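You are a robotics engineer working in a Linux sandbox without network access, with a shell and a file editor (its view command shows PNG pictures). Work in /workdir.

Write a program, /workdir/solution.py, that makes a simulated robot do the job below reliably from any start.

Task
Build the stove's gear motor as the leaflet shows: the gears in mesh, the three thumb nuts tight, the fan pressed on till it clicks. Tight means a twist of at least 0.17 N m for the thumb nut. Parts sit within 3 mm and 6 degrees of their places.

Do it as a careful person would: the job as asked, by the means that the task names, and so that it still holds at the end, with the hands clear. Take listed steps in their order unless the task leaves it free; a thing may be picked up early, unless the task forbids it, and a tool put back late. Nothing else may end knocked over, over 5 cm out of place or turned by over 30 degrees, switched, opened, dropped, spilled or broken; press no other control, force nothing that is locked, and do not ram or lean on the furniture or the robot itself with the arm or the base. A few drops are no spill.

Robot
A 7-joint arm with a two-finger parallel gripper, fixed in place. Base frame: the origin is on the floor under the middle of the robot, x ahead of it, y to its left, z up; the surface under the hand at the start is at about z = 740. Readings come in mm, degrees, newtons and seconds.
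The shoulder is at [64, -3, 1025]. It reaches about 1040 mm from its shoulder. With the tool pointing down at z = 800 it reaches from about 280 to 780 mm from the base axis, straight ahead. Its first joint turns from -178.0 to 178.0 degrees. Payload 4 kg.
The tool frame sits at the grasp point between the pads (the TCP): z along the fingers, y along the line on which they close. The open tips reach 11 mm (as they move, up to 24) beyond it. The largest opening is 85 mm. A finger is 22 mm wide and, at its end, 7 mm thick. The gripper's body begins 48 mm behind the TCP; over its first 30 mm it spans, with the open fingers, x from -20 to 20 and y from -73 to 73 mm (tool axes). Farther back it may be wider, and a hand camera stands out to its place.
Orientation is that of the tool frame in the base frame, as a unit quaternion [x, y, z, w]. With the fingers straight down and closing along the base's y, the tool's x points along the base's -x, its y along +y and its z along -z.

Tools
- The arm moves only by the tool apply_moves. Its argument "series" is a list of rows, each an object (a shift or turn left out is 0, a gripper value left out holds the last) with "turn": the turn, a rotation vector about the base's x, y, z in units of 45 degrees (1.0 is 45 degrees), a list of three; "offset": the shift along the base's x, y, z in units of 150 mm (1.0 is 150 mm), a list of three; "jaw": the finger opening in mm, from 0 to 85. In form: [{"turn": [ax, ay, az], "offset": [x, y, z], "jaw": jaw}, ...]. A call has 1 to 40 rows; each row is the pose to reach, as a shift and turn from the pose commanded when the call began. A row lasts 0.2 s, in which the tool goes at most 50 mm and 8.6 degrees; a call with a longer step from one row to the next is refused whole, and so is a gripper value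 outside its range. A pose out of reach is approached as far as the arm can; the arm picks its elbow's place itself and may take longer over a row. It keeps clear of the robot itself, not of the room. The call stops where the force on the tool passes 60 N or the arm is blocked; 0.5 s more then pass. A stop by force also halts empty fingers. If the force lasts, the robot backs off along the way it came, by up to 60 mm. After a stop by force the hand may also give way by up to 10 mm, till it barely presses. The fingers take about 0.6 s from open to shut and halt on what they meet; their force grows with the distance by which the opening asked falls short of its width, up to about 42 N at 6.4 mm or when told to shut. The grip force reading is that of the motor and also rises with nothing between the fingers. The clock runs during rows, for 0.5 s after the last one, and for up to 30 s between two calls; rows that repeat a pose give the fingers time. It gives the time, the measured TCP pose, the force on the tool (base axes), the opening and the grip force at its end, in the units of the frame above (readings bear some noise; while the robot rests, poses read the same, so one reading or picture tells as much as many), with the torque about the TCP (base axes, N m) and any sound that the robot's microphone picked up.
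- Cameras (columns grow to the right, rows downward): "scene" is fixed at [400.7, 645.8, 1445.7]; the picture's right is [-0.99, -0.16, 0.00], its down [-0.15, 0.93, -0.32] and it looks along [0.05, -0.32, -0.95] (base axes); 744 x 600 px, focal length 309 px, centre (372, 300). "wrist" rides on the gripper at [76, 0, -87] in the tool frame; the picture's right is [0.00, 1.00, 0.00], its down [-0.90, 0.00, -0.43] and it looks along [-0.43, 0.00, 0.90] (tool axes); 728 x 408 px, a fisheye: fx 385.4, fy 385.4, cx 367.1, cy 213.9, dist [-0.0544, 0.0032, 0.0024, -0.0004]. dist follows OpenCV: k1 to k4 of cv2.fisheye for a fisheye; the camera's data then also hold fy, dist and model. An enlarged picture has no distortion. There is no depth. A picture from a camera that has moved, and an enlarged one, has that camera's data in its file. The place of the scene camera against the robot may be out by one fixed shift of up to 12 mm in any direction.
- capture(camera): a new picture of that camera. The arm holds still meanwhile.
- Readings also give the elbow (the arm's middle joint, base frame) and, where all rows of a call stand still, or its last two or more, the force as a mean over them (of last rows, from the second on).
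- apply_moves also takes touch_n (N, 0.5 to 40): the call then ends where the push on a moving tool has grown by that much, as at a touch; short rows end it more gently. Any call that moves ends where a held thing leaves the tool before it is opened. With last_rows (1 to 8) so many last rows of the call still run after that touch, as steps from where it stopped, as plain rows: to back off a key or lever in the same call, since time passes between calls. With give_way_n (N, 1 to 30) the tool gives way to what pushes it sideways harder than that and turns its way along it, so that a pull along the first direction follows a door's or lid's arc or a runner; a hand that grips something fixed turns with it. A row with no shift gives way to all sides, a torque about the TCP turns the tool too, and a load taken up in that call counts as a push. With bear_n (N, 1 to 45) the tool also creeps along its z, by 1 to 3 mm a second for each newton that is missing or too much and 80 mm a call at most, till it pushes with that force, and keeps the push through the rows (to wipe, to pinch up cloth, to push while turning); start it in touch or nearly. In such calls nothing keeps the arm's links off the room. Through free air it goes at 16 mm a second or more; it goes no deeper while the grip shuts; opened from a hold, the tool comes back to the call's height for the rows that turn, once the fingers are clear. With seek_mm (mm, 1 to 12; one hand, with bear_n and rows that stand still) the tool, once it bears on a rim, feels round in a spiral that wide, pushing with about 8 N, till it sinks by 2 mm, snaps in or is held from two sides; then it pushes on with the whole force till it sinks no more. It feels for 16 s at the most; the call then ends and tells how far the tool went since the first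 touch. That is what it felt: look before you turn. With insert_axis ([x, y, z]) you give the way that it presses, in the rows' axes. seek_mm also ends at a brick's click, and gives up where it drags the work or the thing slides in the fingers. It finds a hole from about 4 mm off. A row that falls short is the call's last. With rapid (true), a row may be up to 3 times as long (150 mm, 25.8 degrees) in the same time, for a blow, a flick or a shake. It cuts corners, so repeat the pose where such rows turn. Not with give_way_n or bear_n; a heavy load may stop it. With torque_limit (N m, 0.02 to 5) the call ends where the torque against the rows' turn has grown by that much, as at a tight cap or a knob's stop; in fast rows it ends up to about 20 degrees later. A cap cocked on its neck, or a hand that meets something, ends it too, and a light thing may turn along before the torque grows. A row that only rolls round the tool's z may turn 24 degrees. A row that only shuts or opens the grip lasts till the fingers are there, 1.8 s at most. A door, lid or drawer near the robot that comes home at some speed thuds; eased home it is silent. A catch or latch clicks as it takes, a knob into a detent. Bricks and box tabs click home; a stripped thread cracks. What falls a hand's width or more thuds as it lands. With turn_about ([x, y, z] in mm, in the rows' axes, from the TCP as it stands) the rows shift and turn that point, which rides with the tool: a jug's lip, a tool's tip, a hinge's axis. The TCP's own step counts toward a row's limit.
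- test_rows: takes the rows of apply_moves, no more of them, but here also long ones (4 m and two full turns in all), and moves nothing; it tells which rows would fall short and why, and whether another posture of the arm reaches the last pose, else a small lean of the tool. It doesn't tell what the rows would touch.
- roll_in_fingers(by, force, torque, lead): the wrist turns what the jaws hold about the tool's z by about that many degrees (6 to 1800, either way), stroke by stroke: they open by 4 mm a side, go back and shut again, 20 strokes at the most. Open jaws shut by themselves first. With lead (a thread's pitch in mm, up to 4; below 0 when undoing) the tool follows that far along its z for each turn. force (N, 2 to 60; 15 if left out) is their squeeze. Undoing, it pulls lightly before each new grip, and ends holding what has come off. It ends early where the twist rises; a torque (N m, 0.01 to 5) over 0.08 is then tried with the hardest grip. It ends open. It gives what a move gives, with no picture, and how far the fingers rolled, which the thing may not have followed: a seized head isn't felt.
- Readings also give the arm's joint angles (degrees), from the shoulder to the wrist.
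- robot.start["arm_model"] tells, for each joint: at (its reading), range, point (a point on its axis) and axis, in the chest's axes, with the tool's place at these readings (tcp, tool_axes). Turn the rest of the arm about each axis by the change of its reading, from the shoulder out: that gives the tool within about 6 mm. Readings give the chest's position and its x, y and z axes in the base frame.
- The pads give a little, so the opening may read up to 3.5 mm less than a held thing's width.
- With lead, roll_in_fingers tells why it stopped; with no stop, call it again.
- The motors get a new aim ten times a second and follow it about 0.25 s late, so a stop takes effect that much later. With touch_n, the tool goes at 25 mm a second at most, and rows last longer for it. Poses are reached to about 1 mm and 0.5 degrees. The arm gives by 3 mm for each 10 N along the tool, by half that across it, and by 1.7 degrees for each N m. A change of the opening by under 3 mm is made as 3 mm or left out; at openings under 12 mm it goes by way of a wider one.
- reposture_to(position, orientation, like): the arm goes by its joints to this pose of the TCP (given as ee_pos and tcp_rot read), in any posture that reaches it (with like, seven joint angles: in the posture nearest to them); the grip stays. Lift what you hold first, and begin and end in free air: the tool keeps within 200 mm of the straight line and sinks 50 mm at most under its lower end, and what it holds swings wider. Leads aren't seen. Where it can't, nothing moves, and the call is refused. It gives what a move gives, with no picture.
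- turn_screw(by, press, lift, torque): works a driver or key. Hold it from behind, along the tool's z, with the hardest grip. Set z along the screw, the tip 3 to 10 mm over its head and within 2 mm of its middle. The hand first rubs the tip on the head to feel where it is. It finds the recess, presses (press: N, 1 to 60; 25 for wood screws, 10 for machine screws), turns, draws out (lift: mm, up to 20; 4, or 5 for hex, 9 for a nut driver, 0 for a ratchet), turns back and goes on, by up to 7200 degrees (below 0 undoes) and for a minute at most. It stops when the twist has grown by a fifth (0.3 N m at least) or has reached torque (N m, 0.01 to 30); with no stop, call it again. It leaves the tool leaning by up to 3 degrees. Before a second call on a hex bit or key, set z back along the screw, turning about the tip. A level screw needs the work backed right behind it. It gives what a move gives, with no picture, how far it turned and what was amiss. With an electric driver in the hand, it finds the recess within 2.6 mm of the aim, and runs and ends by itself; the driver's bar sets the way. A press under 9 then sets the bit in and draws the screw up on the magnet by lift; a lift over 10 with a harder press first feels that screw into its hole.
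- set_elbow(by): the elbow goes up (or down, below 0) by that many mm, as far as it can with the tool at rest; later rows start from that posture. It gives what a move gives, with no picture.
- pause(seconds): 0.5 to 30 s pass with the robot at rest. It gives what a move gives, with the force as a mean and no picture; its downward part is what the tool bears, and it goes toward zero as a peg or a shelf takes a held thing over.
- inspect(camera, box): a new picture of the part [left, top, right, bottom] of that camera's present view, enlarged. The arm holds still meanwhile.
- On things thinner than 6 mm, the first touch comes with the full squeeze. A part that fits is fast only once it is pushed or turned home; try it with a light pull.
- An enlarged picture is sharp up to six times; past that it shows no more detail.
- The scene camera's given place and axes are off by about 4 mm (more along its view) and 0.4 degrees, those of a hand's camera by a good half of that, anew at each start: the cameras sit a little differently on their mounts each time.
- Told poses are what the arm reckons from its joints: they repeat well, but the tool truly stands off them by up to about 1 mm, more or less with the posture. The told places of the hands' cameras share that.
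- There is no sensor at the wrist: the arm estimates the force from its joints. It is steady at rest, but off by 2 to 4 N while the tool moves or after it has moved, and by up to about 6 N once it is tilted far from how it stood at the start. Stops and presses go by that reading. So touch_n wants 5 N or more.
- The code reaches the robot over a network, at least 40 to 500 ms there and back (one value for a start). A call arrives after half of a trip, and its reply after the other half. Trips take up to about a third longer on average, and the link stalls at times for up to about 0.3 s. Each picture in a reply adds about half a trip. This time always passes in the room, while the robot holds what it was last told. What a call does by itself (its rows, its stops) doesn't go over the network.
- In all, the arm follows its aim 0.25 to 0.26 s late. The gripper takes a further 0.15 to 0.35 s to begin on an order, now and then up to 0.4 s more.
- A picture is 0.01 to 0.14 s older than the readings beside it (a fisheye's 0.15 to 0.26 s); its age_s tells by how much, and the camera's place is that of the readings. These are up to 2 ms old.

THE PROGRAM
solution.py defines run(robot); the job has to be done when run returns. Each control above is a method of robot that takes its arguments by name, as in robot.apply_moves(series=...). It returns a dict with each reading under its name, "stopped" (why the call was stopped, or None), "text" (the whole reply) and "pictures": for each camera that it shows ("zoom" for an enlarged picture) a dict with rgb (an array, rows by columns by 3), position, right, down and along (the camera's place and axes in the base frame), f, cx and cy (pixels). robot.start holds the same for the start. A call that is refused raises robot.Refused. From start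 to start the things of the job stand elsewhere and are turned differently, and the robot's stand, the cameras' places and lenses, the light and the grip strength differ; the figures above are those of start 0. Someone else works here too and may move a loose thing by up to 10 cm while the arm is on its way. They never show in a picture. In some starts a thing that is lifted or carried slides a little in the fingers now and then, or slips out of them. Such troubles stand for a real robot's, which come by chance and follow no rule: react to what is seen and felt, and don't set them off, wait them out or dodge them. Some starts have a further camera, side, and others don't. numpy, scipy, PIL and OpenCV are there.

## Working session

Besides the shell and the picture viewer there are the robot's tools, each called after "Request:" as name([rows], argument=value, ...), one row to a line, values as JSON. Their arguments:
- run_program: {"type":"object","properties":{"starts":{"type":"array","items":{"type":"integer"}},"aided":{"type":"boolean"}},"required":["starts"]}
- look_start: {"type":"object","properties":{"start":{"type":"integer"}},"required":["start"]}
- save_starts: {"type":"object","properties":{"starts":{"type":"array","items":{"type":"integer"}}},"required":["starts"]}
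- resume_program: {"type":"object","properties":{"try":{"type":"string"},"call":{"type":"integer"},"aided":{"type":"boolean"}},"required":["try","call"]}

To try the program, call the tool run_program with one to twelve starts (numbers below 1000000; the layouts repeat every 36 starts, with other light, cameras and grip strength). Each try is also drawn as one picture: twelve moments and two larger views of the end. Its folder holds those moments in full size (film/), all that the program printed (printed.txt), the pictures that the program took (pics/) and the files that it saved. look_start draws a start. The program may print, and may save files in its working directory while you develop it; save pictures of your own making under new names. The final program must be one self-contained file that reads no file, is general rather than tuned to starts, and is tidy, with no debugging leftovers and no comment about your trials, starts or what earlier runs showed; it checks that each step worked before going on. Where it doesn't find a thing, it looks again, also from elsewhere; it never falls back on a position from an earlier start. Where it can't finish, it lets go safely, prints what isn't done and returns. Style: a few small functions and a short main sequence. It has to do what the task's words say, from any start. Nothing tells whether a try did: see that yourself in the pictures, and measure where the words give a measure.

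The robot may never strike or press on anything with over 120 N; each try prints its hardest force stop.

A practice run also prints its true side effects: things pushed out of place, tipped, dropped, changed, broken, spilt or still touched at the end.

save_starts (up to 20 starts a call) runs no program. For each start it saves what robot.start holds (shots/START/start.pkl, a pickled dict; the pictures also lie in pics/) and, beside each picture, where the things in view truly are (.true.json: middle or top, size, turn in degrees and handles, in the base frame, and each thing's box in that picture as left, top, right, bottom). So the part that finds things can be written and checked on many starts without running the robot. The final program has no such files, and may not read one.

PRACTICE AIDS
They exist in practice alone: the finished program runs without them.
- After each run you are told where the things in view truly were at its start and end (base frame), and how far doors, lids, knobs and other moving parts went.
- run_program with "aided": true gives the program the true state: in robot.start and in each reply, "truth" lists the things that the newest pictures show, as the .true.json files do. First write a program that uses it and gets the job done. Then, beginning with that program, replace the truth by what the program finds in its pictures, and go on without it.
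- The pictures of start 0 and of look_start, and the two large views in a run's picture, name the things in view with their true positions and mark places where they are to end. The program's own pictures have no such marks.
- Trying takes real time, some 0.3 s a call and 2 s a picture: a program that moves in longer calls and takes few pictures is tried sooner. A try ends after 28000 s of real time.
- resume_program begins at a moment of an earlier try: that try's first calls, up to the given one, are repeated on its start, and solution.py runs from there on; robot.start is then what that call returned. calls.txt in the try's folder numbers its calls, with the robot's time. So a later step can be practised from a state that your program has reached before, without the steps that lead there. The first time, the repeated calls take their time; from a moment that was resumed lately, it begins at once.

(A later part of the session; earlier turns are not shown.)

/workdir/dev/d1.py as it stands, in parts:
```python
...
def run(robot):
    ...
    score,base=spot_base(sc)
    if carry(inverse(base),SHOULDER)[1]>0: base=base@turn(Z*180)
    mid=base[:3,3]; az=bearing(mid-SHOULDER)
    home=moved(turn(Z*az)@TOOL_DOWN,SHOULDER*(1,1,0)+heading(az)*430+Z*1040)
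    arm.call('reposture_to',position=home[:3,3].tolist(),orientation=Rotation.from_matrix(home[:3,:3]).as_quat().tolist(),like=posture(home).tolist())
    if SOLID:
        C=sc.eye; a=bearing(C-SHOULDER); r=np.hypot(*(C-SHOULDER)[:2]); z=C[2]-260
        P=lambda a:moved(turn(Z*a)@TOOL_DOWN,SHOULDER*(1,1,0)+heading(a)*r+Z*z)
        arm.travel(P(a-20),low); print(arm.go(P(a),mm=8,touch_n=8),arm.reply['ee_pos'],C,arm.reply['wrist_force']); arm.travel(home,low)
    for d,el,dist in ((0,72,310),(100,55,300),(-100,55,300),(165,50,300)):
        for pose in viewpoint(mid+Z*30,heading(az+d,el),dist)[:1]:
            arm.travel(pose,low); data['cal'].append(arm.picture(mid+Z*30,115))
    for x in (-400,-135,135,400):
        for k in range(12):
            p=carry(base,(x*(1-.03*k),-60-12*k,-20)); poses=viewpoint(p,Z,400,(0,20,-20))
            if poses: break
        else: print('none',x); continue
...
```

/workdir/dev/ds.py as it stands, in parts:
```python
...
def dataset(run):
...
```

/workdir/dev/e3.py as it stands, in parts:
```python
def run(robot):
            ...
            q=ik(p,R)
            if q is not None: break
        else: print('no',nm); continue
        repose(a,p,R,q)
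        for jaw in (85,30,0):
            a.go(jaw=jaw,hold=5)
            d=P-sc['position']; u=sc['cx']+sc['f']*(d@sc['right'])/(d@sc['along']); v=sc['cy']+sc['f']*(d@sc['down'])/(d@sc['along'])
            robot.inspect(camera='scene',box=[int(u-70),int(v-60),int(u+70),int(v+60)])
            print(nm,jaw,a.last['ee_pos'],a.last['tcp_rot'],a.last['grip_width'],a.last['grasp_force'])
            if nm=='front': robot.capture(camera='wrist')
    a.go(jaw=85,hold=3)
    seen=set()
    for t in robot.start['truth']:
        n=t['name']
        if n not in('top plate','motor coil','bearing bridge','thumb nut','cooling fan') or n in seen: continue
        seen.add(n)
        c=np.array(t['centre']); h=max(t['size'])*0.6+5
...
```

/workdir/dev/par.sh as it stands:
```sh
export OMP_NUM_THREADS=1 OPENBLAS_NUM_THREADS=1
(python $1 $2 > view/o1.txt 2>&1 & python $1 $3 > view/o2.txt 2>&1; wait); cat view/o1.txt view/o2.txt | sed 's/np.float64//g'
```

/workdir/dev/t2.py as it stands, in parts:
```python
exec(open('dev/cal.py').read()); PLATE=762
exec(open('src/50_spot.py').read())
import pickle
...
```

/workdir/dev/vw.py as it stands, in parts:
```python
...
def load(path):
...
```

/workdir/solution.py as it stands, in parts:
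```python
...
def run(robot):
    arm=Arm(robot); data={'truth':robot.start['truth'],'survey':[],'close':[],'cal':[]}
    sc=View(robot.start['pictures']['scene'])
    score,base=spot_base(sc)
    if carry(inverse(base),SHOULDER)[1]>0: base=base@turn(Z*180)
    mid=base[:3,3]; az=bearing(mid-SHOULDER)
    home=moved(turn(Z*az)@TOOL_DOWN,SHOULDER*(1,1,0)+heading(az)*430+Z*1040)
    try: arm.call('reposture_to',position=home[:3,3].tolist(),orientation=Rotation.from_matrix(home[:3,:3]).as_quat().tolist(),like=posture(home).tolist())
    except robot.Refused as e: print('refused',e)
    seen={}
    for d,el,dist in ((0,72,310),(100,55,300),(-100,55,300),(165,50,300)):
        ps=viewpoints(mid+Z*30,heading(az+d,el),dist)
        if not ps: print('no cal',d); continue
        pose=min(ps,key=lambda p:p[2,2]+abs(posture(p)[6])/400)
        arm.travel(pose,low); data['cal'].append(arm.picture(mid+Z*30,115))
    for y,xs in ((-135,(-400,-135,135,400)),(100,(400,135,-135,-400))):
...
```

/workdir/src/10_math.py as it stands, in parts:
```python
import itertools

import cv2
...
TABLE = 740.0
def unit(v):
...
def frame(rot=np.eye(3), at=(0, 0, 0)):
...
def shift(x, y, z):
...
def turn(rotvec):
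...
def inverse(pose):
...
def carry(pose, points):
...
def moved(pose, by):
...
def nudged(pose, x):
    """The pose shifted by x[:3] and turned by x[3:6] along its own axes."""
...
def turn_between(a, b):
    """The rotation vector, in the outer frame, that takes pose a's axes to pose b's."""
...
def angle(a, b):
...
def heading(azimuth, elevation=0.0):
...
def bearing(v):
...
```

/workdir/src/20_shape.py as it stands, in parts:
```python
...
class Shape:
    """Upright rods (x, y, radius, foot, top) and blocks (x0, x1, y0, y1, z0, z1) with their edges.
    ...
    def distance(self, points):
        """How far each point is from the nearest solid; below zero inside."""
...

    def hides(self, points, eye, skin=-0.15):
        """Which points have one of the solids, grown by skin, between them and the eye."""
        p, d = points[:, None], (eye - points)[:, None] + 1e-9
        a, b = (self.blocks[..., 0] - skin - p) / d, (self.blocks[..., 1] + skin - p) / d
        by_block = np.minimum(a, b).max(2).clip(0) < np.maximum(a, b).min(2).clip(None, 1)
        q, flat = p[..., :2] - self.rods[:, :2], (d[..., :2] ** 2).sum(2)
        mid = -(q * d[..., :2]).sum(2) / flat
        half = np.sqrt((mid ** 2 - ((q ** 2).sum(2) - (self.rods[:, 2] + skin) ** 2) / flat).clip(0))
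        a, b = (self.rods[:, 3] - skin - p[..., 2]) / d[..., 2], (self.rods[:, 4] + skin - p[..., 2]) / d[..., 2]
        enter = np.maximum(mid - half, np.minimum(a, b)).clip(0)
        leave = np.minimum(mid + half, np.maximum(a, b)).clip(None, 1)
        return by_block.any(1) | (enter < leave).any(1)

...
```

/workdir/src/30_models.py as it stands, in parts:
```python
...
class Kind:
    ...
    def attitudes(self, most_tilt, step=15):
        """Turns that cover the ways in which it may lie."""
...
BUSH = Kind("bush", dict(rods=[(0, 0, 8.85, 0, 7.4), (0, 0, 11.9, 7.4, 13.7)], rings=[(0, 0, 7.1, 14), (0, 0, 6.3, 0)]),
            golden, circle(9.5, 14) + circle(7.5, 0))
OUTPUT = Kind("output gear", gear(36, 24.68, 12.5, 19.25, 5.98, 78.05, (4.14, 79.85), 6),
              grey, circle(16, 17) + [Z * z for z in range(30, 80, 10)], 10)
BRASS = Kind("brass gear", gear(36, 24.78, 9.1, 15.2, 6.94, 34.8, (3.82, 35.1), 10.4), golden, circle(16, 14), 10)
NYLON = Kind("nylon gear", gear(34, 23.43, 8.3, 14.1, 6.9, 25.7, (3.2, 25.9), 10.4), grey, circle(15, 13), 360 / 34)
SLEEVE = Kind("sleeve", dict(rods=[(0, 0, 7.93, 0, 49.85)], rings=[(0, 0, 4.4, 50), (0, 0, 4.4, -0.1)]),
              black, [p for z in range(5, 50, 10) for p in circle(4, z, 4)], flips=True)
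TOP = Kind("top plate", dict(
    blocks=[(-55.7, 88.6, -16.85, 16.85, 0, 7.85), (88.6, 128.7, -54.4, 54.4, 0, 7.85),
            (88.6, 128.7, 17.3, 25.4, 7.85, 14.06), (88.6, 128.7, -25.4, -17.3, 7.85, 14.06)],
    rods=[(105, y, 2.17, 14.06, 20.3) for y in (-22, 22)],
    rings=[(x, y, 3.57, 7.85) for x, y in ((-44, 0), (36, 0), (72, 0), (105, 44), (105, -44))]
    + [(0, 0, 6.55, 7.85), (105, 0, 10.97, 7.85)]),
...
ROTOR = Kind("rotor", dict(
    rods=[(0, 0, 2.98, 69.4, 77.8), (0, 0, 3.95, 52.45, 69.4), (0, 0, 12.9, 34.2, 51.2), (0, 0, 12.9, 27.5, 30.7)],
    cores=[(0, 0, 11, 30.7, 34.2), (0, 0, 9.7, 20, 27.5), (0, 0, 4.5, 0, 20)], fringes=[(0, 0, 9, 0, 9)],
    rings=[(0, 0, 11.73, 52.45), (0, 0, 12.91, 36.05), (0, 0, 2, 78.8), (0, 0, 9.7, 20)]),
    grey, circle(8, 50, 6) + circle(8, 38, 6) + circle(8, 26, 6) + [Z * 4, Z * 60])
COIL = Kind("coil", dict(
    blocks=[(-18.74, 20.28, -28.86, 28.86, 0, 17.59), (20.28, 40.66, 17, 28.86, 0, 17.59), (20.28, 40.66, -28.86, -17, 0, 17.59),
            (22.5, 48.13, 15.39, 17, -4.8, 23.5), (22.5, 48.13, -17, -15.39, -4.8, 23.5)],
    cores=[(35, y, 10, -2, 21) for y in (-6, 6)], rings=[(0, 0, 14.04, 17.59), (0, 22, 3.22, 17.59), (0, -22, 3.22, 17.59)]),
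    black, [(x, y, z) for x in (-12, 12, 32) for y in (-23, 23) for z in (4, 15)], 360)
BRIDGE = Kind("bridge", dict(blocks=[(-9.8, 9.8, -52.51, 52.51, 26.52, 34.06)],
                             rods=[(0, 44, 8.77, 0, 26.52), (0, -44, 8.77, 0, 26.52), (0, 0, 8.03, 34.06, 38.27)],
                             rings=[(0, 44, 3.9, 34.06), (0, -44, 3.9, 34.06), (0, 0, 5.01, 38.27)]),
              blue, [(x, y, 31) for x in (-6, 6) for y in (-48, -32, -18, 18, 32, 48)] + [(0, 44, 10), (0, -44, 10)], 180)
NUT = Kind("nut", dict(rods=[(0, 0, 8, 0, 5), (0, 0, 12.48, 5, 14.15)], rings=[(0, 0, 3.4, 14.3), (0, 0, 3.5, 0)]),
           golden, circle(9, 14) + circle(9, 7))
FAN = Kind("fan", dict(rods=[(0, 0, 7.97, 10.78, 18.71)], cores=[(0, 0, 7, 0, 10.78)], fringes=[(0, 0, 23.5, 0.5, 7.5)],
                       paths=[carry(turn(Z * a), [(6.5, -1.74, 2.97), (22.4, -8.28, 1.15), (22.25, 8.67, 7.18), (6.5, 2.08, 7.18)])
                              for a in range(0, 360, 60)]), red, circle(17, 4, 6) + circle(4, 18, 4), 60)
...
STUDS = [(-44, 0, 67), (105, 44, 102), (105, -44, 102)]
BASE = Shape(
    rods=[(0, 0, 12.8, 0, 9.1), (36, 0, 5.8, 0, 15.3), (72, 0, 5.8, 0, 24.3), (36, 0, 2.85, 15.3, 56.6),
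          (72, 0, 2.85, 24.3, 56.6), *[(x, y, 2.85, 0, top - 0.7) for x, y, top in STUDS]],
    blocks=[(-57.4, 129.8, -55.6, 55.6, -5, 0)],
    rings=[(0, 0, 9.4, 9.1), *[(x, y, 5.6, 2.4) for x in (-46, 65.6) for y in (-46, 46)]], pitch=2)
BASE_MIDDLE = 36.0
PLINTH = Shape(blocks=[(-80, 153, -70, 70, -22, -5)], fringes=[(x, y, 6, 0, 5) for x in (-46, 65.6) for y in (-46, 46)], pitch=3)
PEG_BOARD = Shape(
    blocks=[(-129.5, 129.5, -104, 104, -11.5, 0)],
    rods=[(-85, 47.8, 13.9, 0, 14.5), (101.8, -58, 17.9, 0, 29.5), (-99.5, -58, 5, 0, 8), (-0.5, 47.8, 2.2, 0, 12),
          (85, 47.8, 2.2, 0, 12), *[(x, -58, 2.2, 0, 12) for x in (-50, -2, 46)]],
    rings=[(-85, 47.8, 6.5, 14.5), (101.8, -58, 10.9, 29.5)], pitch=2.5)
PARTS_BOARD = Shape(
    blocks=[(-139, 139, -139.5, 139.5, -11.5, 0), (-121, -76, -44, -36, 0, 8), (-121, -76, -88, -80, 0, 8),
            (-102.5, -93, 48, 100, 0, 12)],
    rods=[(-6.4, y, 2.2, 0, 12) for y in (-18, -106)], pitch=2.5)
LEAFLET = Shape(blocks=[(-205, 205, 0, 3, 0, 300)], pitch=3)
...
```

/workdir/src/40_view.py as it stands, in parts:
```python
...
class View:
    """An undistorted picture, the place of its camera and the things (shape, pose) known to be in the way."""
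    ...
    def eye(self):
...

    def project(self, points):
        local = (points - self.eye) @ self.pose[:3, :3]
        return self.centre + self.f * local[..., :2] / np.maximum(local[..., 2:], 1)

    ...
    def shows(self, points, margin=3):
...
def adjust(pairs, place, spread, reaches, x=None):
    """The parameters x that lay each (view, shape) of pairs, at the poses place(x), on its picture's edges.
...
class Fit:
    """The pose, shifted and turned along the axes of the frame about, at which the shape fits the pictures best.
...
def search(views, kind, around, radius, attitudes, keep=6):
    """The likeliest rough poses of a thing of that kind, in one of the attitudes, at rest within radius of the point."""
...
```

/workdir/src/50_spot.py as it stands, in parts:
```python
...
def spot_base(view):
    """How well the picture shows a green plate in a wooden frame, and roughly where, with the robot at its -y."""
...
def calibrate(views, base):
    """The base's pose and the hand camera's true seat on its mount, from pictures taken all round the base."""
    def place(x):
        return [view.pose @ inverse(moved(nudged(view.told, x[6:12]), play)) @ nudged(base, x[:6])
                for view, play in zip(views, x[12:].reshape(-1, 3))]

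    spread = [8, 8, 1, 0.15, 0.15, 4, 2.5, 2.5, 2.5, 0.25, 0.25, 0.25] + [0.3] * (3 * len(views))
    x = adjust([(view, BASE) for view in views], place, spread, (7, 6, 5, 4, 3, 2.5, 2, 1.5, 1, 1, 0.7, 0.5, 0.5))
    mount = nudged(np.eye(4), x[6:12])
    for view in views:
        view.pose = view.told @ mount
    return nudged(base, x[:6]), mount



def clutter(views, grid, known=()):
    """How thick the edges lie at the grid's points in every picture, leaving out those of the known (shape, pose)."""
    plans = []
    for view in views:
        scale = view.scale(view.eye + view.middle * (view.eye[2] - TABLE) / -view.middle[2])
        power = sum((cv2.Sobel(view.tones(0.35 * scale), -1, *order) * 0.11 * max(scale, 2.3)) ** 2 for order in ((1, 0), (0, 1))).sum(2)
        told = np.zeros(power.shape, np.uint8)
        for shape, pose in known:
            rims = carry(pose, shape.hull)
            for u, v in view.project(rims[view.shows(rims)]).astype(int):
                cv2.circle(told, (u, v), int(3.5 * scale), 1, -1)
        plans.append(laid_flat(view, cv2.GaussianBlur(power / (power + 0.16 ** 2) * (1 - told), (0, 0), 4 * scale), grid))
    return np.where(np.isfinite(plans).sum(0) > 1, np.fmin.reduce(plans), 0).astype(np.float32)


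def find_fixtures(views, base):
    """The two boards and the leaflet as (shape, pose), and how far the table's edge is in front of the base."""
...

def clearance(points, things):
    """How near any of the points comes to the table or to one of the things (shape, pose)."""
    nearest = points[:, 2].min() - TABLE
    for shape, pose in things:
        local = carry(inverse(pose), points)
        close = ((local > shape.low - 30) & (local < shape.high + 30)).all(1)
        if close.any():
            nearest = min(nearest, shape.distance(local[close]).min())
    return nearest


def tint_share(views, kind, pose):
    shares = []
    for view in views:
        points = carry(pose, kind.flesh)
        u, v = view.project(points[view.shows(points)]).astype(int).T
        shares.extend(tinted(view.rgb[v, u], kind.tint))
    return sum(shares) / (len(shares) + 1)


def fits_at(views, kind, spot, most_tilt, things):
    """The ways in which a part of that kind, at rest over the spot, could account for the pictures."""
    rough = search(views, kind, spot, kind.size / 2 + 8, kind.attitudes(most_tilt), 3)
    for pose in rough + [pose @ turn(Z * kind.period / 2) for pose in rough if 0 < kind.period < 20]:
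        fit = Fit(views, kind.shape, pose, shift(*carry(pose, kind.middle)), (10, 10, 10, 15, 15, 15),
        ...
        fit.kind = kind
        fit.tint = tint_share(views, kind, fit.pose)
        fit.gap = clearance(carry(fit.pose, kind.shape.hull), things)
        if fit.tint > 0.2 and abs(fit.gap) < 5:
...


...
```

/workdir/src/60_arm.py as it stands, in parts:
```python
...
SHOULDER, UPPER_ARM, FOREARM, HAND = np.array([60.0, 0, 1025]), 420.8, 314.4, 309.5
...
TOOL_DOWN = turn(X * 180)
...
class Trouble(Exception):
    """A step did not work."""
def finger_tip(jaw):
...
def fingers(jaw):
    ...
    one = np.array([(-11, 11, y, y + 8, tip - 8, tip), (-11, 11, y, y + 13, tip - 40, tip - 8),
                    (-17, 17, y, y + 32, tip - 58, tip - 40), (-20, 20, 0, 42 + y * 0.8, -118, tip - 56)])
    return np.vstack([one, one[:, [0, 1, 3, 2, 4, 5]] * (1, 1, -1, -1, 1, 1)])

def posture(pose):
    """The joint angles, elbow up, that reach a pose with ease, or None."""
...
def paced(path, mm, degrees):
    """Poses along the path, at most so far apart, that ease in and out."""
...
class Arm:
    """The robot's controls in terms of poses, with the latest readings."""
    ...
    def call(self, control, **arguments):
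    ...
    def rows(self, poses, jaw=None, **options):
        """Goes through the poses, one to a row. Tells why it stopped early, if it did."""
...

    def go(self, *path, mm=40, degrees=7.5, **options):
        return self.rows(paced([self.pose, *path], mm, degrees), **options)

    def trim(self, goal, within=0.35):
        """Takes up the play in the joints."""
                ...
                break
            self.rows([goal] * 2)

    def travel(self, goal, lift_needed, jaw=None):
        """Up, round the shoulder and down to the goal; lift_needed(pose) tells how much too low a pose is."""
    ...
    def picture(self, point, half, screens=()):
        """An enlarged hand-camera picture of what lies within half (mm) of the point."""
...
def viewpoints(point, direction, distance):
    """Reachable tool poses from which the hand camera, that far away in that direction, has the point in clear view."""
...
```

View /workdir/view/a.png

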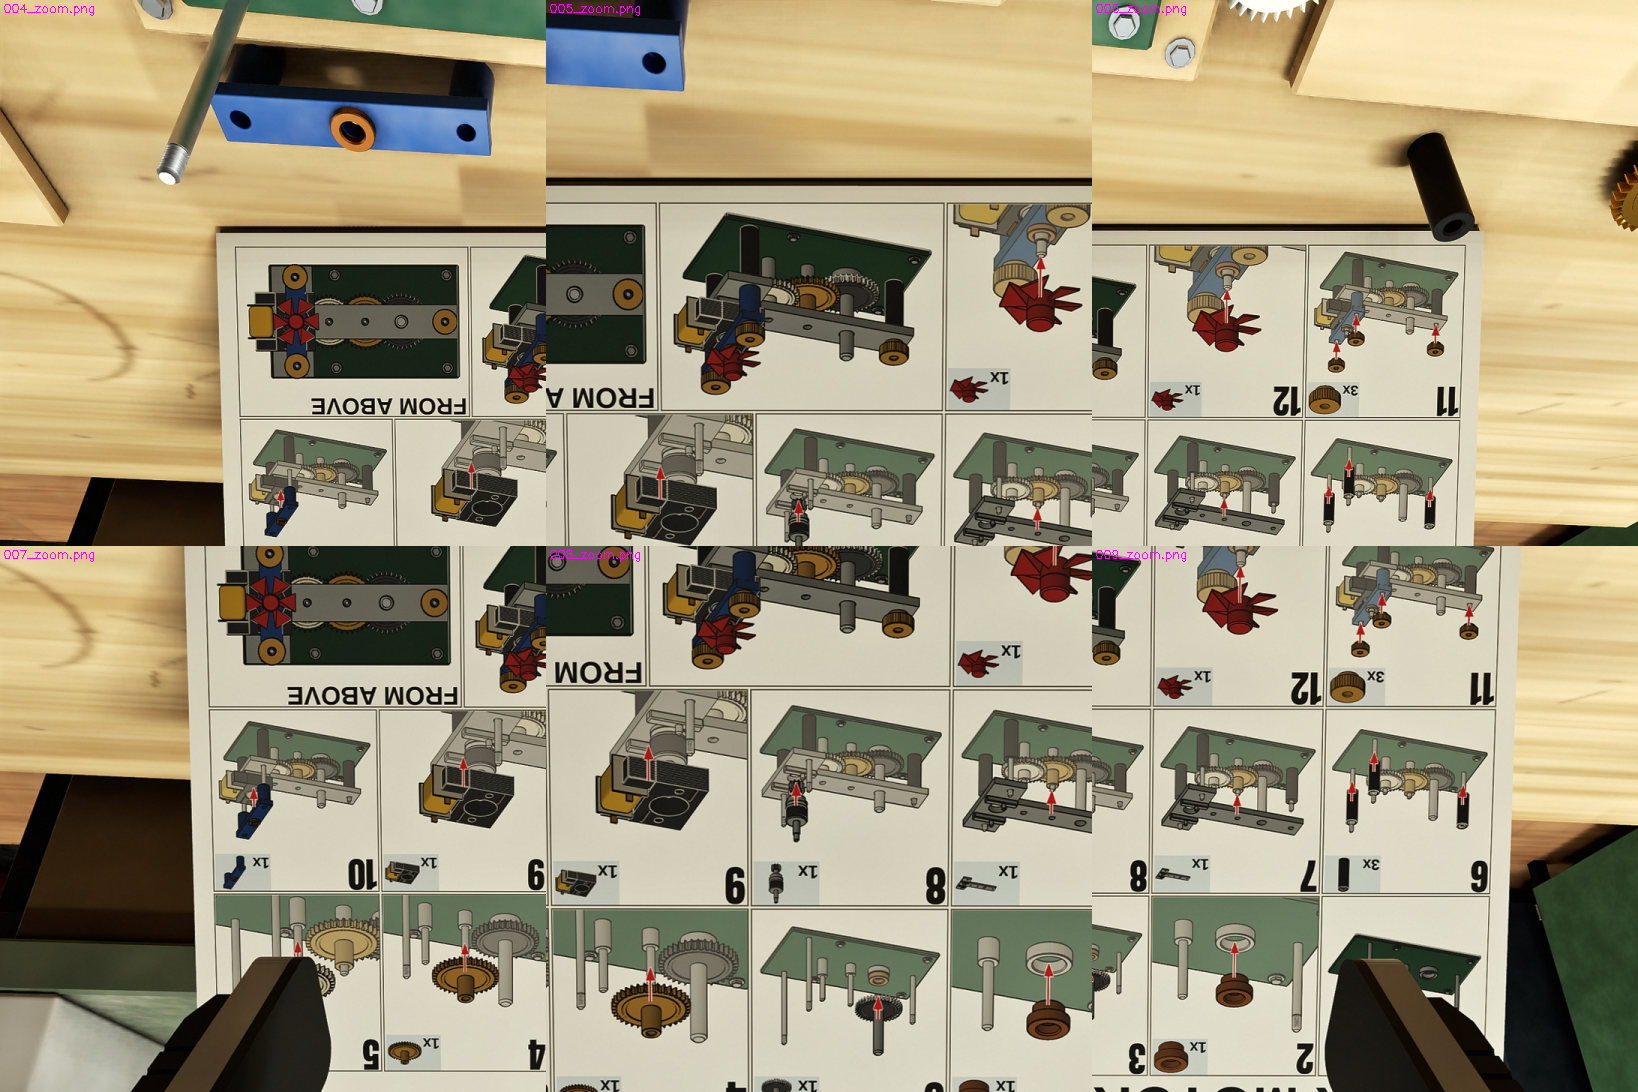

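```bash
cd /workdir; cat dev/build.sh 2>/dev/null; python - <<'E'
import re
def sub(f,a,b,n=1):
    s=open(f).read(); assert a in s,(f,a); open(f,'w').write(s.replace(a,b,n))
sub('src/10_math.py','import itertools\n','import copy\nimport functools\nimport itertools\n')
sub('src/20_shape.py','''    def hides(self''','''    def nearest(self, points):
        """How near any of the points comes, up to 30 mm."""
        close = points[((points > self.low - 30) & (points < self.high + 30)).all(1)]
        return min(30, self.distance(close).min()) if len(close) else 30

    def hides(self''')
s=open('src/20_shape.py').read()
s+='''

def clearance(shape, pose, things):
    """How near the shape, at that pose, comes to the table or to one of the things (shape, pose)."""
    points = carry(pose, shape.hull)
    low, high = points.min(0) - 30, points.max(0) + 30
    gaps = [points[:, 2].min() - TABLE]
    for other, place in things:
        theirs = carry(place, other.hull)
        if (theirs.max(0) > low).all() and (theirs.min(0) < high).all():
            gaps += [other.nearest(carry(inverse(place), points)), shape.nearest(carry(inverse(pose), theirs))]
    return min(gaps)
'''
open('src/20_shape.py','w').write(s)
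s=open('src/50_spot.py').read()
a=s.index('def clearance('); b=s.index('def tint_share')
s=s[:a]+s[b:]
s=s.replace('clearance(carry(fit.pose, kind.shape.hull), things)','clearance(kind.shape, fit.pose, things)').replace('\n\n\n\ndef clutter','\n\n\ndef clutter')
open('src/50_spot.py','w').write(s)
sub('src/40_view.py','''    def project(self''','''    def behind(self, things):
        """The same view with further things in the way."""
        view = copy.copy(self)
        view.screens = self.screens + list(things)
        return view

    def project(self''')
sub('src/60_arm.py','''def posture(pose):''','''@functools.lru_cache
def gripper(*jaws):
    """The hand, with its fingers at each of these openings, in the tool frame."""
    fittings = [(-61, -35, -19, 19, -148, -102), (30, 103, -22, 22, -143, -90), (30, 84, -46, 46, -211, -173)]
    return Shape(blocks=np.vstack([*map(fingers, jaws), fittings]), rods=[(0, 0, 46, -350, -118)], pitch=6)


def posture(pose):''')
sub('src/60_arm.py','''    def go(self, *path, mm=40, degrees=7.5, **options):
        return self.rows(paced([self.pose, *path], mm, degrees), **options)
''','''    def go(self, *path, mm=40, degrees=7.5, rest=3, **options):
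        return self.rows(paced([self.pose, *path], mm, degrees) + [path[-1]] * rest, **options)

    def grip(self, jaw):
        self.rows([self.pose] * 4, jaw=jaw)
''')
sub('src/60_arm.py','self.rows([goal] * 2)','self.rows([goal] * 3)')
E
cat > src/70_plan.py <<'E'

# ---------------------------------------------------------------- planning grips

SPARE = 8  # how much wider than a part the fingers open


class Grip:
    """A way to hold a part: the tool's pose in the part's frame and the width between the pads."""

    def __init__(self, point, azimuth, width, depth, lean, cost):
        self.point, self.width, self.lean, self.cost = np.array(point, float), width, lean, cost
        self.tool = shift(*point) @ turn(Z * azimuth) @ turn(Y * lean) @ TOOL_DOWN @ shift(0, 0, depth - finger_tip(width))
        self.hand = gripper(width + 1, width + SPARE)


@functools.lru_cache
def grips(kind):
    """The grips that the part's own shape allows, the best first."""
    found = [Grip(point, azimuth, width, depth, lean, 0.7 * rank + 0.5 * shallow + abs(lean) / 20 + 0.2 * (lean > 0))
             for rank, (point, azimuths, width, depths) in enumerate(HOLDS[kind]) for azimuth in azimuths
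             for shallow, depth in enumerate(depths) for lean in np.arange(-180, 180, 7.5)]
    aloft = shift(0, 0, 2 * TABLE)
    return sorted((grip for grip in found if clearance(grip.hand, aloft @ grip.tool, [(kind.shape, aloft)]) > 0.2),
                  key=lambda grip: grip.cost)


def turnings(kind, pose):
    """The poses of a part that are all one to the fingers and to its seat."""
    if kind.period >= 180:
        return [pose @ turn(Z * yaw) for yaw in range(0, 360, kind.period)]
    if angle(pose[:3, 2], Z) > 3:
        pose = pose @ turn(Z * bearing(pose[2, :3]))
    poses = [pose @ turn(Z * yaw) for yaw in range(0, 360, 15)]
    return poses + [pose @ shift(*2 * kind.middle) @ turn(X * 180) for pose in poses if kind.flips]


def best_tool(grip, poses, things, rise, least_gap):
    """The cost and the tool pose of the easiest way to have that grip on a part at one of the poses."""
    options = []
    for pose in poses:
        tool = pose @ grip.tool
        tilt = angle(tool[:3, 2], -Z)
        if tilt < 62 and abs(tool[2, 1]) < 0.4 and posture(moved(tool, Z * rise)) is not None:
            joints = posture(tool)
            if joints is not None:
                options.append((tilt / 40 + 3 * abs(tool[2, 1]) + abs(joints[6]) / 200, tool))
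    best = np.inf, None
    for cost, tool in sorted(options, key=lambda option: option[0]):
        if cost < best[0]:
            gap = clearance(grip.hand, tool, things)
            if gap > least_gap:
                best = min(best, (cost + max(0, 4 - gap) / 3, tool), key=lambda option: option[0])
    return best


def plan_move(part, targets, things, most_lean=180, least_gap=0.5):
    """The best grip, with the tool's poses at both ends, for taking the part to one of the target poses; or None."""
    sources, best = turnings(part.kind, part.pose), (np.inf, None)
    for grip in grips(part.kind):
        if grip.cost < best[0] and abs(grip.lean) <= most_lean:
            first, start = best_tool(grip, sources, things, 40, 1.0)
            if grip.cost + first < best[0]:
                second, end = best_tool(grip, targets, things, 110, least_gap)
                best = min(best, (grip.cost + first + second, (grip, start, end)), key=lambda option: option[0])
    return best[1]
E
cat >> src/30_models.py <<'E'

# Where the pads may take each kind: the point between them, the azimuths of the hand, the width, how far the tips pass it.
HOLDS = {
    BUSH: [((0, 0, 10.6), [0], 24, (6, 2.5)), ((0, 0, 3.7), [0], 18, (5, 2.5))],
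    OUTPUT: [((0, 0, z), [0], 12, (14, 5)) for z in (45, 60)],
    BRASS: [((0, 0, 27), [0], 14, (8, 4))],
    NYLON: [((0, 0, 21), [0], 14, (4.5, 2.5))],
    SLEEVE: [((0, 0, z), [0], 16, (7, 4)) for z in (42, 30)],
    TOP: [((66, 0, 4), [0, 180], 34, (7, 4)), *[((108.6, y, 4), [90, 270], 40, (7, 4)) for y in (-42, 42)]],
    ROTOR: [((0, 0, 43), [0], 26, (8, 4))],
    COIL: [((22, 0, 9), [0, 180], 58, (7, 4))],
    BRIDGE: [((0, 0, 30), [90, 270], 20, (5, 3)), ((0, 44, 7), [0, 180], 17.6, (4, 2.5))],
    NUT: [((0, 0, 9.7), [0], 25, (6, 3))],
    FAN: [((0, 0, 15), [0], 16, (5, 2.5))],
}
E
cat > src/80_job.py <<'E'

# ---------------------------------------------------------------- the bench

class Part:
    def __init__(self, kind, pose):
        self.kind, self.pose = kind, pose

    @property
    def middle(self):
        return carry(self.pose, self.kind.middle)


class Bench:
    """What is known to stand where."""

    def __init__(self, base):
        self.base, self.fixtures, self.loose, self.fitted = base, [], [], []

    def things(self, but=None):
        parts = [(part.kind.shape, part.pose) for part in self.fitted + self.loose if part is not but]
        return [(BASE, self.base), (PLINTH, self.base), *self.fixtures, *parts]

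    def lift_needed(self, jaw, part=None, held=None, ceiling=TABLE + 105):
        """A function that tells how much too low a tool pose is for travelling, with a part held at that pose in it."""
        loads = [(gripper(round(jaw)), np.eye(4))] + ([] if held is None else [(part.kind.shape, held)])
        things = self.things(None if held is None else part)

        def needed(tool):
            lift = max(0, *(ceiling - carry(tool @ at, shape.hull)[:, 2].min() for shape, at in loads))
            while lift < 300 and any(clearance(shape, moved(tool, Z * lift) @ at, things) < 12 for shape, at in loads):
                lift += 10
            return lift
        return needed


def look(arm, bench, point, direction, distance, half, ceiling=TABLE + 105, liking=lambda pose: 0):
    """A picture of the point from that direction, or from as near to it as the arm can reach."""
    outward, too_low = unit((point - SHOULDER) * (1, 1, 0)), bench.lift_needed(arm.jaw, ceiling=ceiling)
    for back in sorted(np.arange(-1.2, 1.2, 0.1), key=abs):
        poses = viewpoints(point, unit(unit(direction) + back * outward), distance)
        for pose in sorted(poses, key=lambda pose: abs(posture(pose)[6]) / 400 + pose[2, 2] - liking(pose))[:4]:
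            if too_low(pose) == 0:
                arm.travel(pose, too_low)
                return [arm.picture(point, half)]
    return []


def find_base(arm):
    """Finds the base, and on it the hand camera's seat."""
    score, base = spot_base(View(arm.robot.start["pictures"]["scene"]))
    azimuth = bearing(base[:3, 3] - SHOULDER)
    home = moved(turn(Z * azimuth) @ TOOL_DOWN, SHOULDER * (1, 1, 0) + heading(azimuth) * 430 + Z * 1040)
    try:
        arm.call("reposture_to", position=home[:3, 3].tolist(), like=posture(home).tolist(),
                 orientation=Rotation.from_matrix(home[:3, :3]).as_quat().tolist())
    except arm.robot.Refused:
        pass
    bench, middle = Bench(base), carry(base, (BASE_MIDDLE, 0, 30))
    views = [view for round_by, elevation in ((0, 72), (100, 55), (-100, 55), (165, 50))
             for view in look(arm, bench, middle, heading(azimuth + round_by, elevation), 305, 115, TABLE + 170)]
    bench.base, arm.mount = calibrate(views, spot_base(views[0])[1])
    if DEBUG: DEBUG('cal', views)
    return bench


def survey(arm, bench, spots):
    """Two pictures, from the left and from the right, of the table round each spot."""
    along = bench.base[:3, 0]
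    return [view for spot in spots for side in (-1, 1)
            for view in look(arm, bench, spot, Z + 0.34 * side * along, 400, 165, TABLE + 185,
                             lambda pose: 9 * pose[:3, 1] @ along - 9 * abs(pose[:3, 1] @ bench.base[:3, 1]))]


def whole_table(bench):
    return [carry(bench.base, (BASE_MIDDLE + x * way, y, -10)) for y, way in ((-135, 1), (100, -1)) for x in (-400, -135, 135, 400)]


# ---------------------------------------------------------------- handling

def refit(view, bench, part, spread=(3, 3, 0.3, 1, 1, 3)):
    return Fit([view.behind(bench.things(part))], part.kind.shape, part.pose, shift(*part.middle), spread)


def pick(arm, bench, part, grip, tool):
    """Takes the part; returns its pose in the tool frame."""
    kind = part.kind
    tips = carry(tool, (0, 0, finger_tip(grip.width)))
    back = (carry(part.pose, kind.shape.hull)[:, 2].max() + 12 - tips[2]) / -tool[2, 2]
    arm.travel(tool @ shift(0, 0, -back), bench.lift_needed(max(arm.jaw, grip.width + SPARE)), grip.width + SPARE)
    fit = refit(arm.picture(part.middle, kind.size / 2 + 12), bench, part)
    log('pick', kind.name, 'lean', grip.lean, 'share', fit.share, 'moved', carry(fit.pose, kind.middle) - part.middle, 'tilt', angle(fit.pose[:3, 2], Z))
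    if fit.share < 0.35:
        raise Trouble(f"the {kind.name} is not where it was")
    tool = moved(tool, carry(fit.pose, kind.middle) - part.middle)
    part.pose = fit.pose
    arm.go(tool @ shift(0, 0, -back))
    stopped = arm.go(tool, mm=5, touch_n=9)
    if stopped:
        raise Trouble(f"the fingers met something at the {kind.name}")
    arm.trim(tool)
    arm.grip(0)
    log(' gripped', arm.jaw, arm.reply['grasp_force'], arm.reply['wrist_force'])
    if not grip.width - 4.5 < arm.jaw < grip.width + 2:
        raise Trouble(f"the fingers missed the {kind.name}")
    held = inverse(arm.pose) @ part.pose
    return moved(held, -Y * carry(held, grip.point)[1])


def nearest_turning(kind, seat, pose):
    yaw = bearing((inverse(seat) @ pose)[:3, 0])
    return seat @ turn(Z * (yaw if kind.period < 180 else round(yaw / kind.period) * kind.period))


def sight(arm, bench, part, grip, held):
    """The part's pose in the tool frame, and the base's pose, as one picture shows them."""
    kind, tool = part.kind, arm.pose
    middle = carry(tool @ held, kind.middle)
    view = arm.picture(middle - Z * 15, max(55, kind.size / 2 + 10))
    about = tool @ shift(*carry(held, grip.point))
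    fit = Fit([view], kind.shape, tool @ held, about, (2, 0.1, 0.3, 0.1, 0.5, 0.3 if kind.period >= 180 else 2))
    hosts = [(BASE, bench.base)] + [(other.kind.shape, other.pose) for other in bench.fitted]
    pairs = [(view.behind([(kind.shape, fit.pose)] + [other for other in hosts if other is not host]), host[0]) for host in hosts]
    about = shift(*middle)
    x = adjust(pairs, lambda x: [nudged(about, x) @ inverse(about) @ pose for _, pose in hosts],
               (1, 1, 0.1, 0.001, 0.001, 0.02), (2, 1.5, 1, 0.7, 0.5))
    new = inverse(tool) @ fit.pose
    log(' sight', 'share', fit.share, 'slid', carry(new, grip.point) - carry(held, grip.point), turn_between(held, new), 'host', x[[0, 1, 2, 5]])
    return new, nudged(about, x) @ inverse(about) @ bench.base


def insert(arm, bench, part, grip, held, step, end):
    kind = part.kind
    goal = nearest_turning(kind, bench.base @ shift(*step.seat), end @ held) @ inverse(held)
    drop = step.entry - step.seat[2]
    arm.travel(moved(goal, Z * (drop + 12)), bench.lift_needed(grip.width, part, held))
    held, base = sight(arm, bench, part, grip, held)
    seat = nearest_turning(kind, base @ shift(*step.seat), end @ held)
    goal = seat @ inverse(held)
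    arm.go(moved(goal, Z * (drop + 2)), mm=10)
    arm.trim(moved(goal, Z * (drop + 2)), 0.25)
    for attempt in range(4):
        stopped = arm.go(moved(goal, -Z * 4), mm=2.5, touch_n=8, rest=1)
        off = arm.pose[:3, 3] - goal[:3, 3]
        log(' lowered', stopped, 'off', off, 'F', arm.reply['wrist_force'], 'T', arm.reply['ft_torque'], 'jaw', arm.jaw, arm.reply.get('sound'))
        if off[2] < 2.5 or kind in (NUT, FAN):
            break
        arm.go(moved(goal, Z * (off[2] + 2)))
        if kind.period < 180:
            goal = seat @ turn(Z * 4 * (attempt + 1)) @ inverse(held)
    part.pose = arm.pose @ held
    if kind is NUT:
        for _ in range(4):
            r = arm.call("roll_in_fingers", by=1800, lead=1.0, torque=0.25, force=15)
            log(' roll', arm.pose[:3, 3] - goal[:3, 3], r['stopped'], r['text'][:400].replace('\n', ' | '))
            if r['stopped']:
                break
    if kind is FAN:
        r = arm.rows([arm.pose] * 15, bear_n=40)
        log(' press', r, arm.pose[:3, 3] - goal[:3, 3], arm.reply['text'][:500].replace('\n', ' | '))
    arm.grip(grip.width + SPARE)
    arm.go(moved(arm.pose, Z * (30 + (drop if kind is SLEEVE else 0) * 0)), mm=15)
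    part.pose = seat
    bench.loose.remove(part)
    bench.fitted.append(part)
    fit = refit(arm.picture(part.middle, kind.size / 2 + 12), bench, part, (0.1, 0.1, 3, 0.3, 0.3, 10 if kind.period < 180 else 0.3))
    log(' seated share', fit.share, 'off', carry(inverse(base), fit.pose[:3, 3]) - step.seat, 'tilt', angle(fit.pose[:3, 2], Z))
    part.pose = bench.base @ inverse(base) @ fit.pose


class Step:
    """A part's seat on the base, and the height of its foot when it first meets what takes it."""

    def __init__(self, kind, seat, entry):
        self.kind, self.seat, self.entry = kind, np.array(seat, float), entry


STEPS = [Step(BUSH, (0, 0, 1.7), 9.1), Step(OUTPUT, (0, 0, 3), 15.7), Step(BRASS, (36, 0, 15.3), 57.3), Step(NYLON, (72, 0, 24.3), 57.3),
         *[Step(SLEEVE, (x, y, 0), top) for x, y, top in STUDS], Step(TOP, (0, 0, 50.6), 102), Step(ROTOR, (105, 0, 31), 71),
         Step(COIL, (105, 0, 64.7), 110), Step(BRIDGE, (105, 0, 58.5), 102),
         *[Step(NUT, (x, y, top - 9), top) for x, y, top in STUDS], Step(FAN, (105, 0, 100.5), 110)]


def do_step(arm, bench, step):
    seats = turnings(step.kind, bench.base @ shift(*step.seat))[:24]
    plans = [(part, plan_move(part, seats, bench.things(part), 0 if step.kind is NUT else 46)) for part in bench.loose if part.kind is step.kind]
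    plans = [(part, plan) for part, plan in plans if plan]
    if not plans:
        raise Trouble(f"no plan for the {step.kind.name}")
    part, (grip, start, end) = min(plans, key=lambda p: p[1][0].cost)
    held = pick(arm, bench, part, grip, start)
    insert(arm, bench, part, grip, held, step, end)
E
cat > dev/r1.py <<'E'

import pickle, time, traceback
N={'flanged bush':BUSH,'output gear':OUTPUT,'brass gear':BRASS,'nylon gear':NYLON,'spacer sleeve':SLEEVE,'top plate':TOP,'motor rotor':ROTOR,'motor coil':COIL,'bearing bridge':BRIDGE,'thumb nut':NUT,'cooling fan':FAN}
LOG=open('log.txt','w'); DATA={'close':[]}
def log(*a):
    def f(v):
        if isinstance(v,(float,np.floating)): return f'{v:.2f}'
        if isinstance(v,(np.ndarray,list)): return '('+' '.join(f'{x:.1f}' if abs(x)>=1 else f'{x:.2f}' for x in np.ravel(v))+')'
        return str(v)
    LOG.write(' '.join(map(f,a))+'\n'); LOG.flush()
def plain(v):
    d=dict(v.__dict__); d['screens']=None; d['rgb']=cv2.imencode('.png',v.rgb)[1]; d['blurs']={}; return d
def DEBUG(tag,*a):
    if tag=='cal': DATA['cal']=[plain(v) for v in a[0]]
def run(robot):
    arm=Arm(robot); DATA['truth']=truth=robot.start['truth']
    try:
        bench=find_base(arm); log('base',bench.base[:3,3],bearing(bench.base[:3,0]),'mount',arm.mount[:3,3])
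        views=survey(arm,bench,whole_table(bench))
        DATA['survey']=[plain(v) for v in views]; DATA['base']=bench.base; pickle.dump(DATA,open('data.pkl','wb'))
        bench.fixtures,front=find_fixtures(views,bench.base)
        for t in truth:
            if t['name'] in N:
                k=N[t['name']]; spot=np.array(t['centre'],float)
                near=sorted((v for v in views if v.shows(spot[None],25)[0]),key=lambda v:angle(spot-v.eye,v.middle))[:3]
                if t['tilt']<3:
                    poses=[shift(*spot)@turn(Z*(t['yaw']+d))@shift(*-k.middle) for d in (0,90,180,270)]
                    poses=[moved(p,Z*(t['foot_top_z'][0]-p[2,3])) for p in poses]
                    fits=[Fit(near,k.shape,p,shift(*spot),(3,3,.05,.01,.01,5)) for p in poses]
                else:
                    fits=[Fit(near,k.shape,p,shift(*spot),(3,3,3,15,15,15)) for p in search(near,k,spot,10,[a for a in k.attitudes(t['tilt']+15) if abs(angle(a[:3,2],Z)-t['tilt'])<16])]
                f=max(fits,key=lambda f:f.weight); bench.loose.append(Part(k,f.pose))
                if f.share<.45 or np.linalg.norm(bench.loose[-1].middle-spot)>2.5: log('doubt',k.name,f.share,bench.loose[-1].middle-spot)
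        for step in STEPS:
            do_step(arm,bench,step)
        arm.go(moved(arm.pose,Z*60))
    except Exception as e:
        log(traceback.format_exc()[-600:]); print('FAILED',e)
    print('time',arm.reply['time'])
E
cat > dev/build.sh <<'E'
cat src/[1-9]*.py $1 > solution.py; python -c "import ast;ast.parse(open('solution.py').read())"
E
sh dev/build.sh dev/r1.py
cat > dev/t12.py <<'E'
exec(open('dev/ds.py').read())
for f in sorted(glob.glob('src/[7-9]*.py')): exec(open(f).read())
D=dataset('011_start0'); F,front=pickle.load(open(f'runs/011_start0/fix.pkl','rb'))
b=Bench(D['base']); b.fixtures=[(sh,p) for sh,(_,p) in zip((PEG_BOARD,PARTS_BOARD,LEAFLET),F)]
for t in D['truth']:
    if t['name'] in N:
        k=N[t['name']]; b.loose.append(Part(k,shift(*t['centre'])@turn(Z*t['yaw'])@shift(*-k.middle)))
for st in STEPS:
    t0=time.time(); g=grips(st.kind); t1=time.time()
    part=[p for p in b.loose if p.kind is st.kind][0]
    seats=turnings(st.kind,b.base@shift(*st.seat))[:24]
    pl=plan_move(part,seats,b.things(part),46)
    print(st.kind.name,len(g),f'{t1-t0:.1f} {time.time()-t1:.1f}',pl and (pl[0].point,pl[0].lean,round(pl[0].cost,2),[round(clearance(pl[0].hand,t,b.things(part)),1) for t in pl[1:]],np.round(posture(pl[1])[6]),np.round(posture(pl[2])[6])))
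    b.loose.remove(part); part.pose=seats[0]; b.fitted.append(part)
print(spot_base(D['cal'][0]),D['base'][:3,3]); print(spot_base(View(load('shots/0/pics/000_scene.png'))))
E
python dev/t12.py | sed 's/np.float64//g'
```

```text
bush 99 0.1 1.3 (array([ 0. ,  0. , 10.6]), (0.0), (0.5), [(4.7), (0.8)], (-10.0), (-43.0))
output gear 124 0.3 0.0 (array([ 0.,  0., 45.]), (0.0), (0.0), [30, (7.9)], (1.0), (2.0))
brass gear 30 0.2 0.1 (array([ 0.,  0., 27.]), (-15.0), (0.75), [(15.1), (4.0)], (4.0), (58.0))
nylon gear 10 0.2 0.0 (array([ 0.,  0., 21.]), (0.0), (0.0), [(10.7), (4.6)], (1.0), (9.0))
sleeve 192 0.1 0.0 (array([ 0.,  0., 42.]), (0.0), (0.0), [30, (5.6)], (1.0), (42.0))
sleeve 192 0.0 4.2 (array([ 0.,  0., 42.]), (30.0), (1.7), [(23.7), (5.0)], (35.0), (-37.0))
sleeve 192 0.0 5.3 (array([ 0.,  0., 42.]), (30.0), (1.7), [(10.8), (5.0)], (4.0), (9.0))
top plate 426 1.1 0.1 (array([108.6, -42. ,   4. ]), (0.0), (1.2), [(13.5), (5.4)], (32.0), (15.0))
rotor 96 0.2 0.0 (array([ 0.,  0., 43.]), (0.0), (0.0), [30, (6.5)], (4.0), (13.0))
coil 192 0.4 0.0 (array([22.,  0.,  9.]), (0.0), (0.0), [(10.9), (4.7)], (32.0), (-75.0))
bridge 256 0.4 0.1 (array([ 0.,  0., 30.]), (0.0), (0.5), [(15.4), (2.1)], (8.0), (13.0))
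nut 96 0.1 0.4 (array([0. , 0. , 9.7]), (-15.0), (1.25), [(4.4), (3.6)], (-4.0), (-6.0))
nut 96 0.0 2.3 None
nut 96 0.0 0.0 (array([0. , 0. , 9.7]), (0.0), (0.0), [(3.6), (4.2)], (-4.0), (-1.0))
fan 10 0.1 0.0 (array([ 0.,  0., 15.]), (-7.5), (0.38), [(9.8), (5.8)], (-3.0), (-2.0))
(np.float32(0.7553492), array([[ 7.19339800e-01,  6.94658370e-01,  0.00000000e+00,
         4.38103767e+02],
       [-6.94658370e-01,  7.19339800e-01,  0.00000000e+00,
         3.53007701e+02],
       [ 0.00000000e+00,  0.00000000e+00,  1.00000000e+00,
         7.62000000e+02],
       [ 0.00000000e+00,  0.00000000e+00,  0.00000000e+00,
         1.00000000e+00]])) [436.37045738 355.43813866 763.10594764]
(np.float32(0.8226601), array([[ 7.19339800e-01,  6.94658370e-01,  0.00000000e+00,
         4.34103767e+02],
       [-6.94658370e-01,  7.19339800e-01,  0.00000000e+00,
         3.57007701e+02],
       [ 0.00000000e+00,  0.00000000e+00,  1.00000000e+00,
         7.62000000e+02],
       [ 0.00000000e+00,  0.00000000e+00,  0.00000000e+00,
         1.00000000e+00]]))
```

```bash
cd /workdir; python - <<'E'
def sub(f,a,b,n=1):
    s=open(f).read(); assert a in s,(f,a); open(f,'w').write(s.replace(a,b,n))
sub('src/60_arm.py','(-20, 20, 0, 42 + y * 0.8, -118, tip - 56)])','(-20, 20, y, 42 + y * 0.8, -118, tip - 56), (-20, 20, 0, y, -118, -48)])')
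E
python dev/t12.py | sed 's/np.float64//g' | sed -n 5,8p; sh dev/build.sh dev/r1.py
```

```text
sleeve 192 0.1 0.0 (array([ 0.,  0., 42.]), (0.0), (0.0), [30, (5.6)], (1.0), (42.0))
sleeve 192 0.0 0.0 (array([ 0.,  0., 42.]), (0.0), (0.0), [(24.5), (5.6)], (-2.0), (-3.0))
sleeve 192 0.0 0.0 (array([ 0.,  0., 42.]), (0.0), (0.0), [(16.9), (5.5)], (6.0), (-1.0))
top plate 430 1.3 0.0 (array([108.6, -42. ,   4. ]), (0.0), (0.7), [(10.5), (9.0)], (32.0), (15.0))
```

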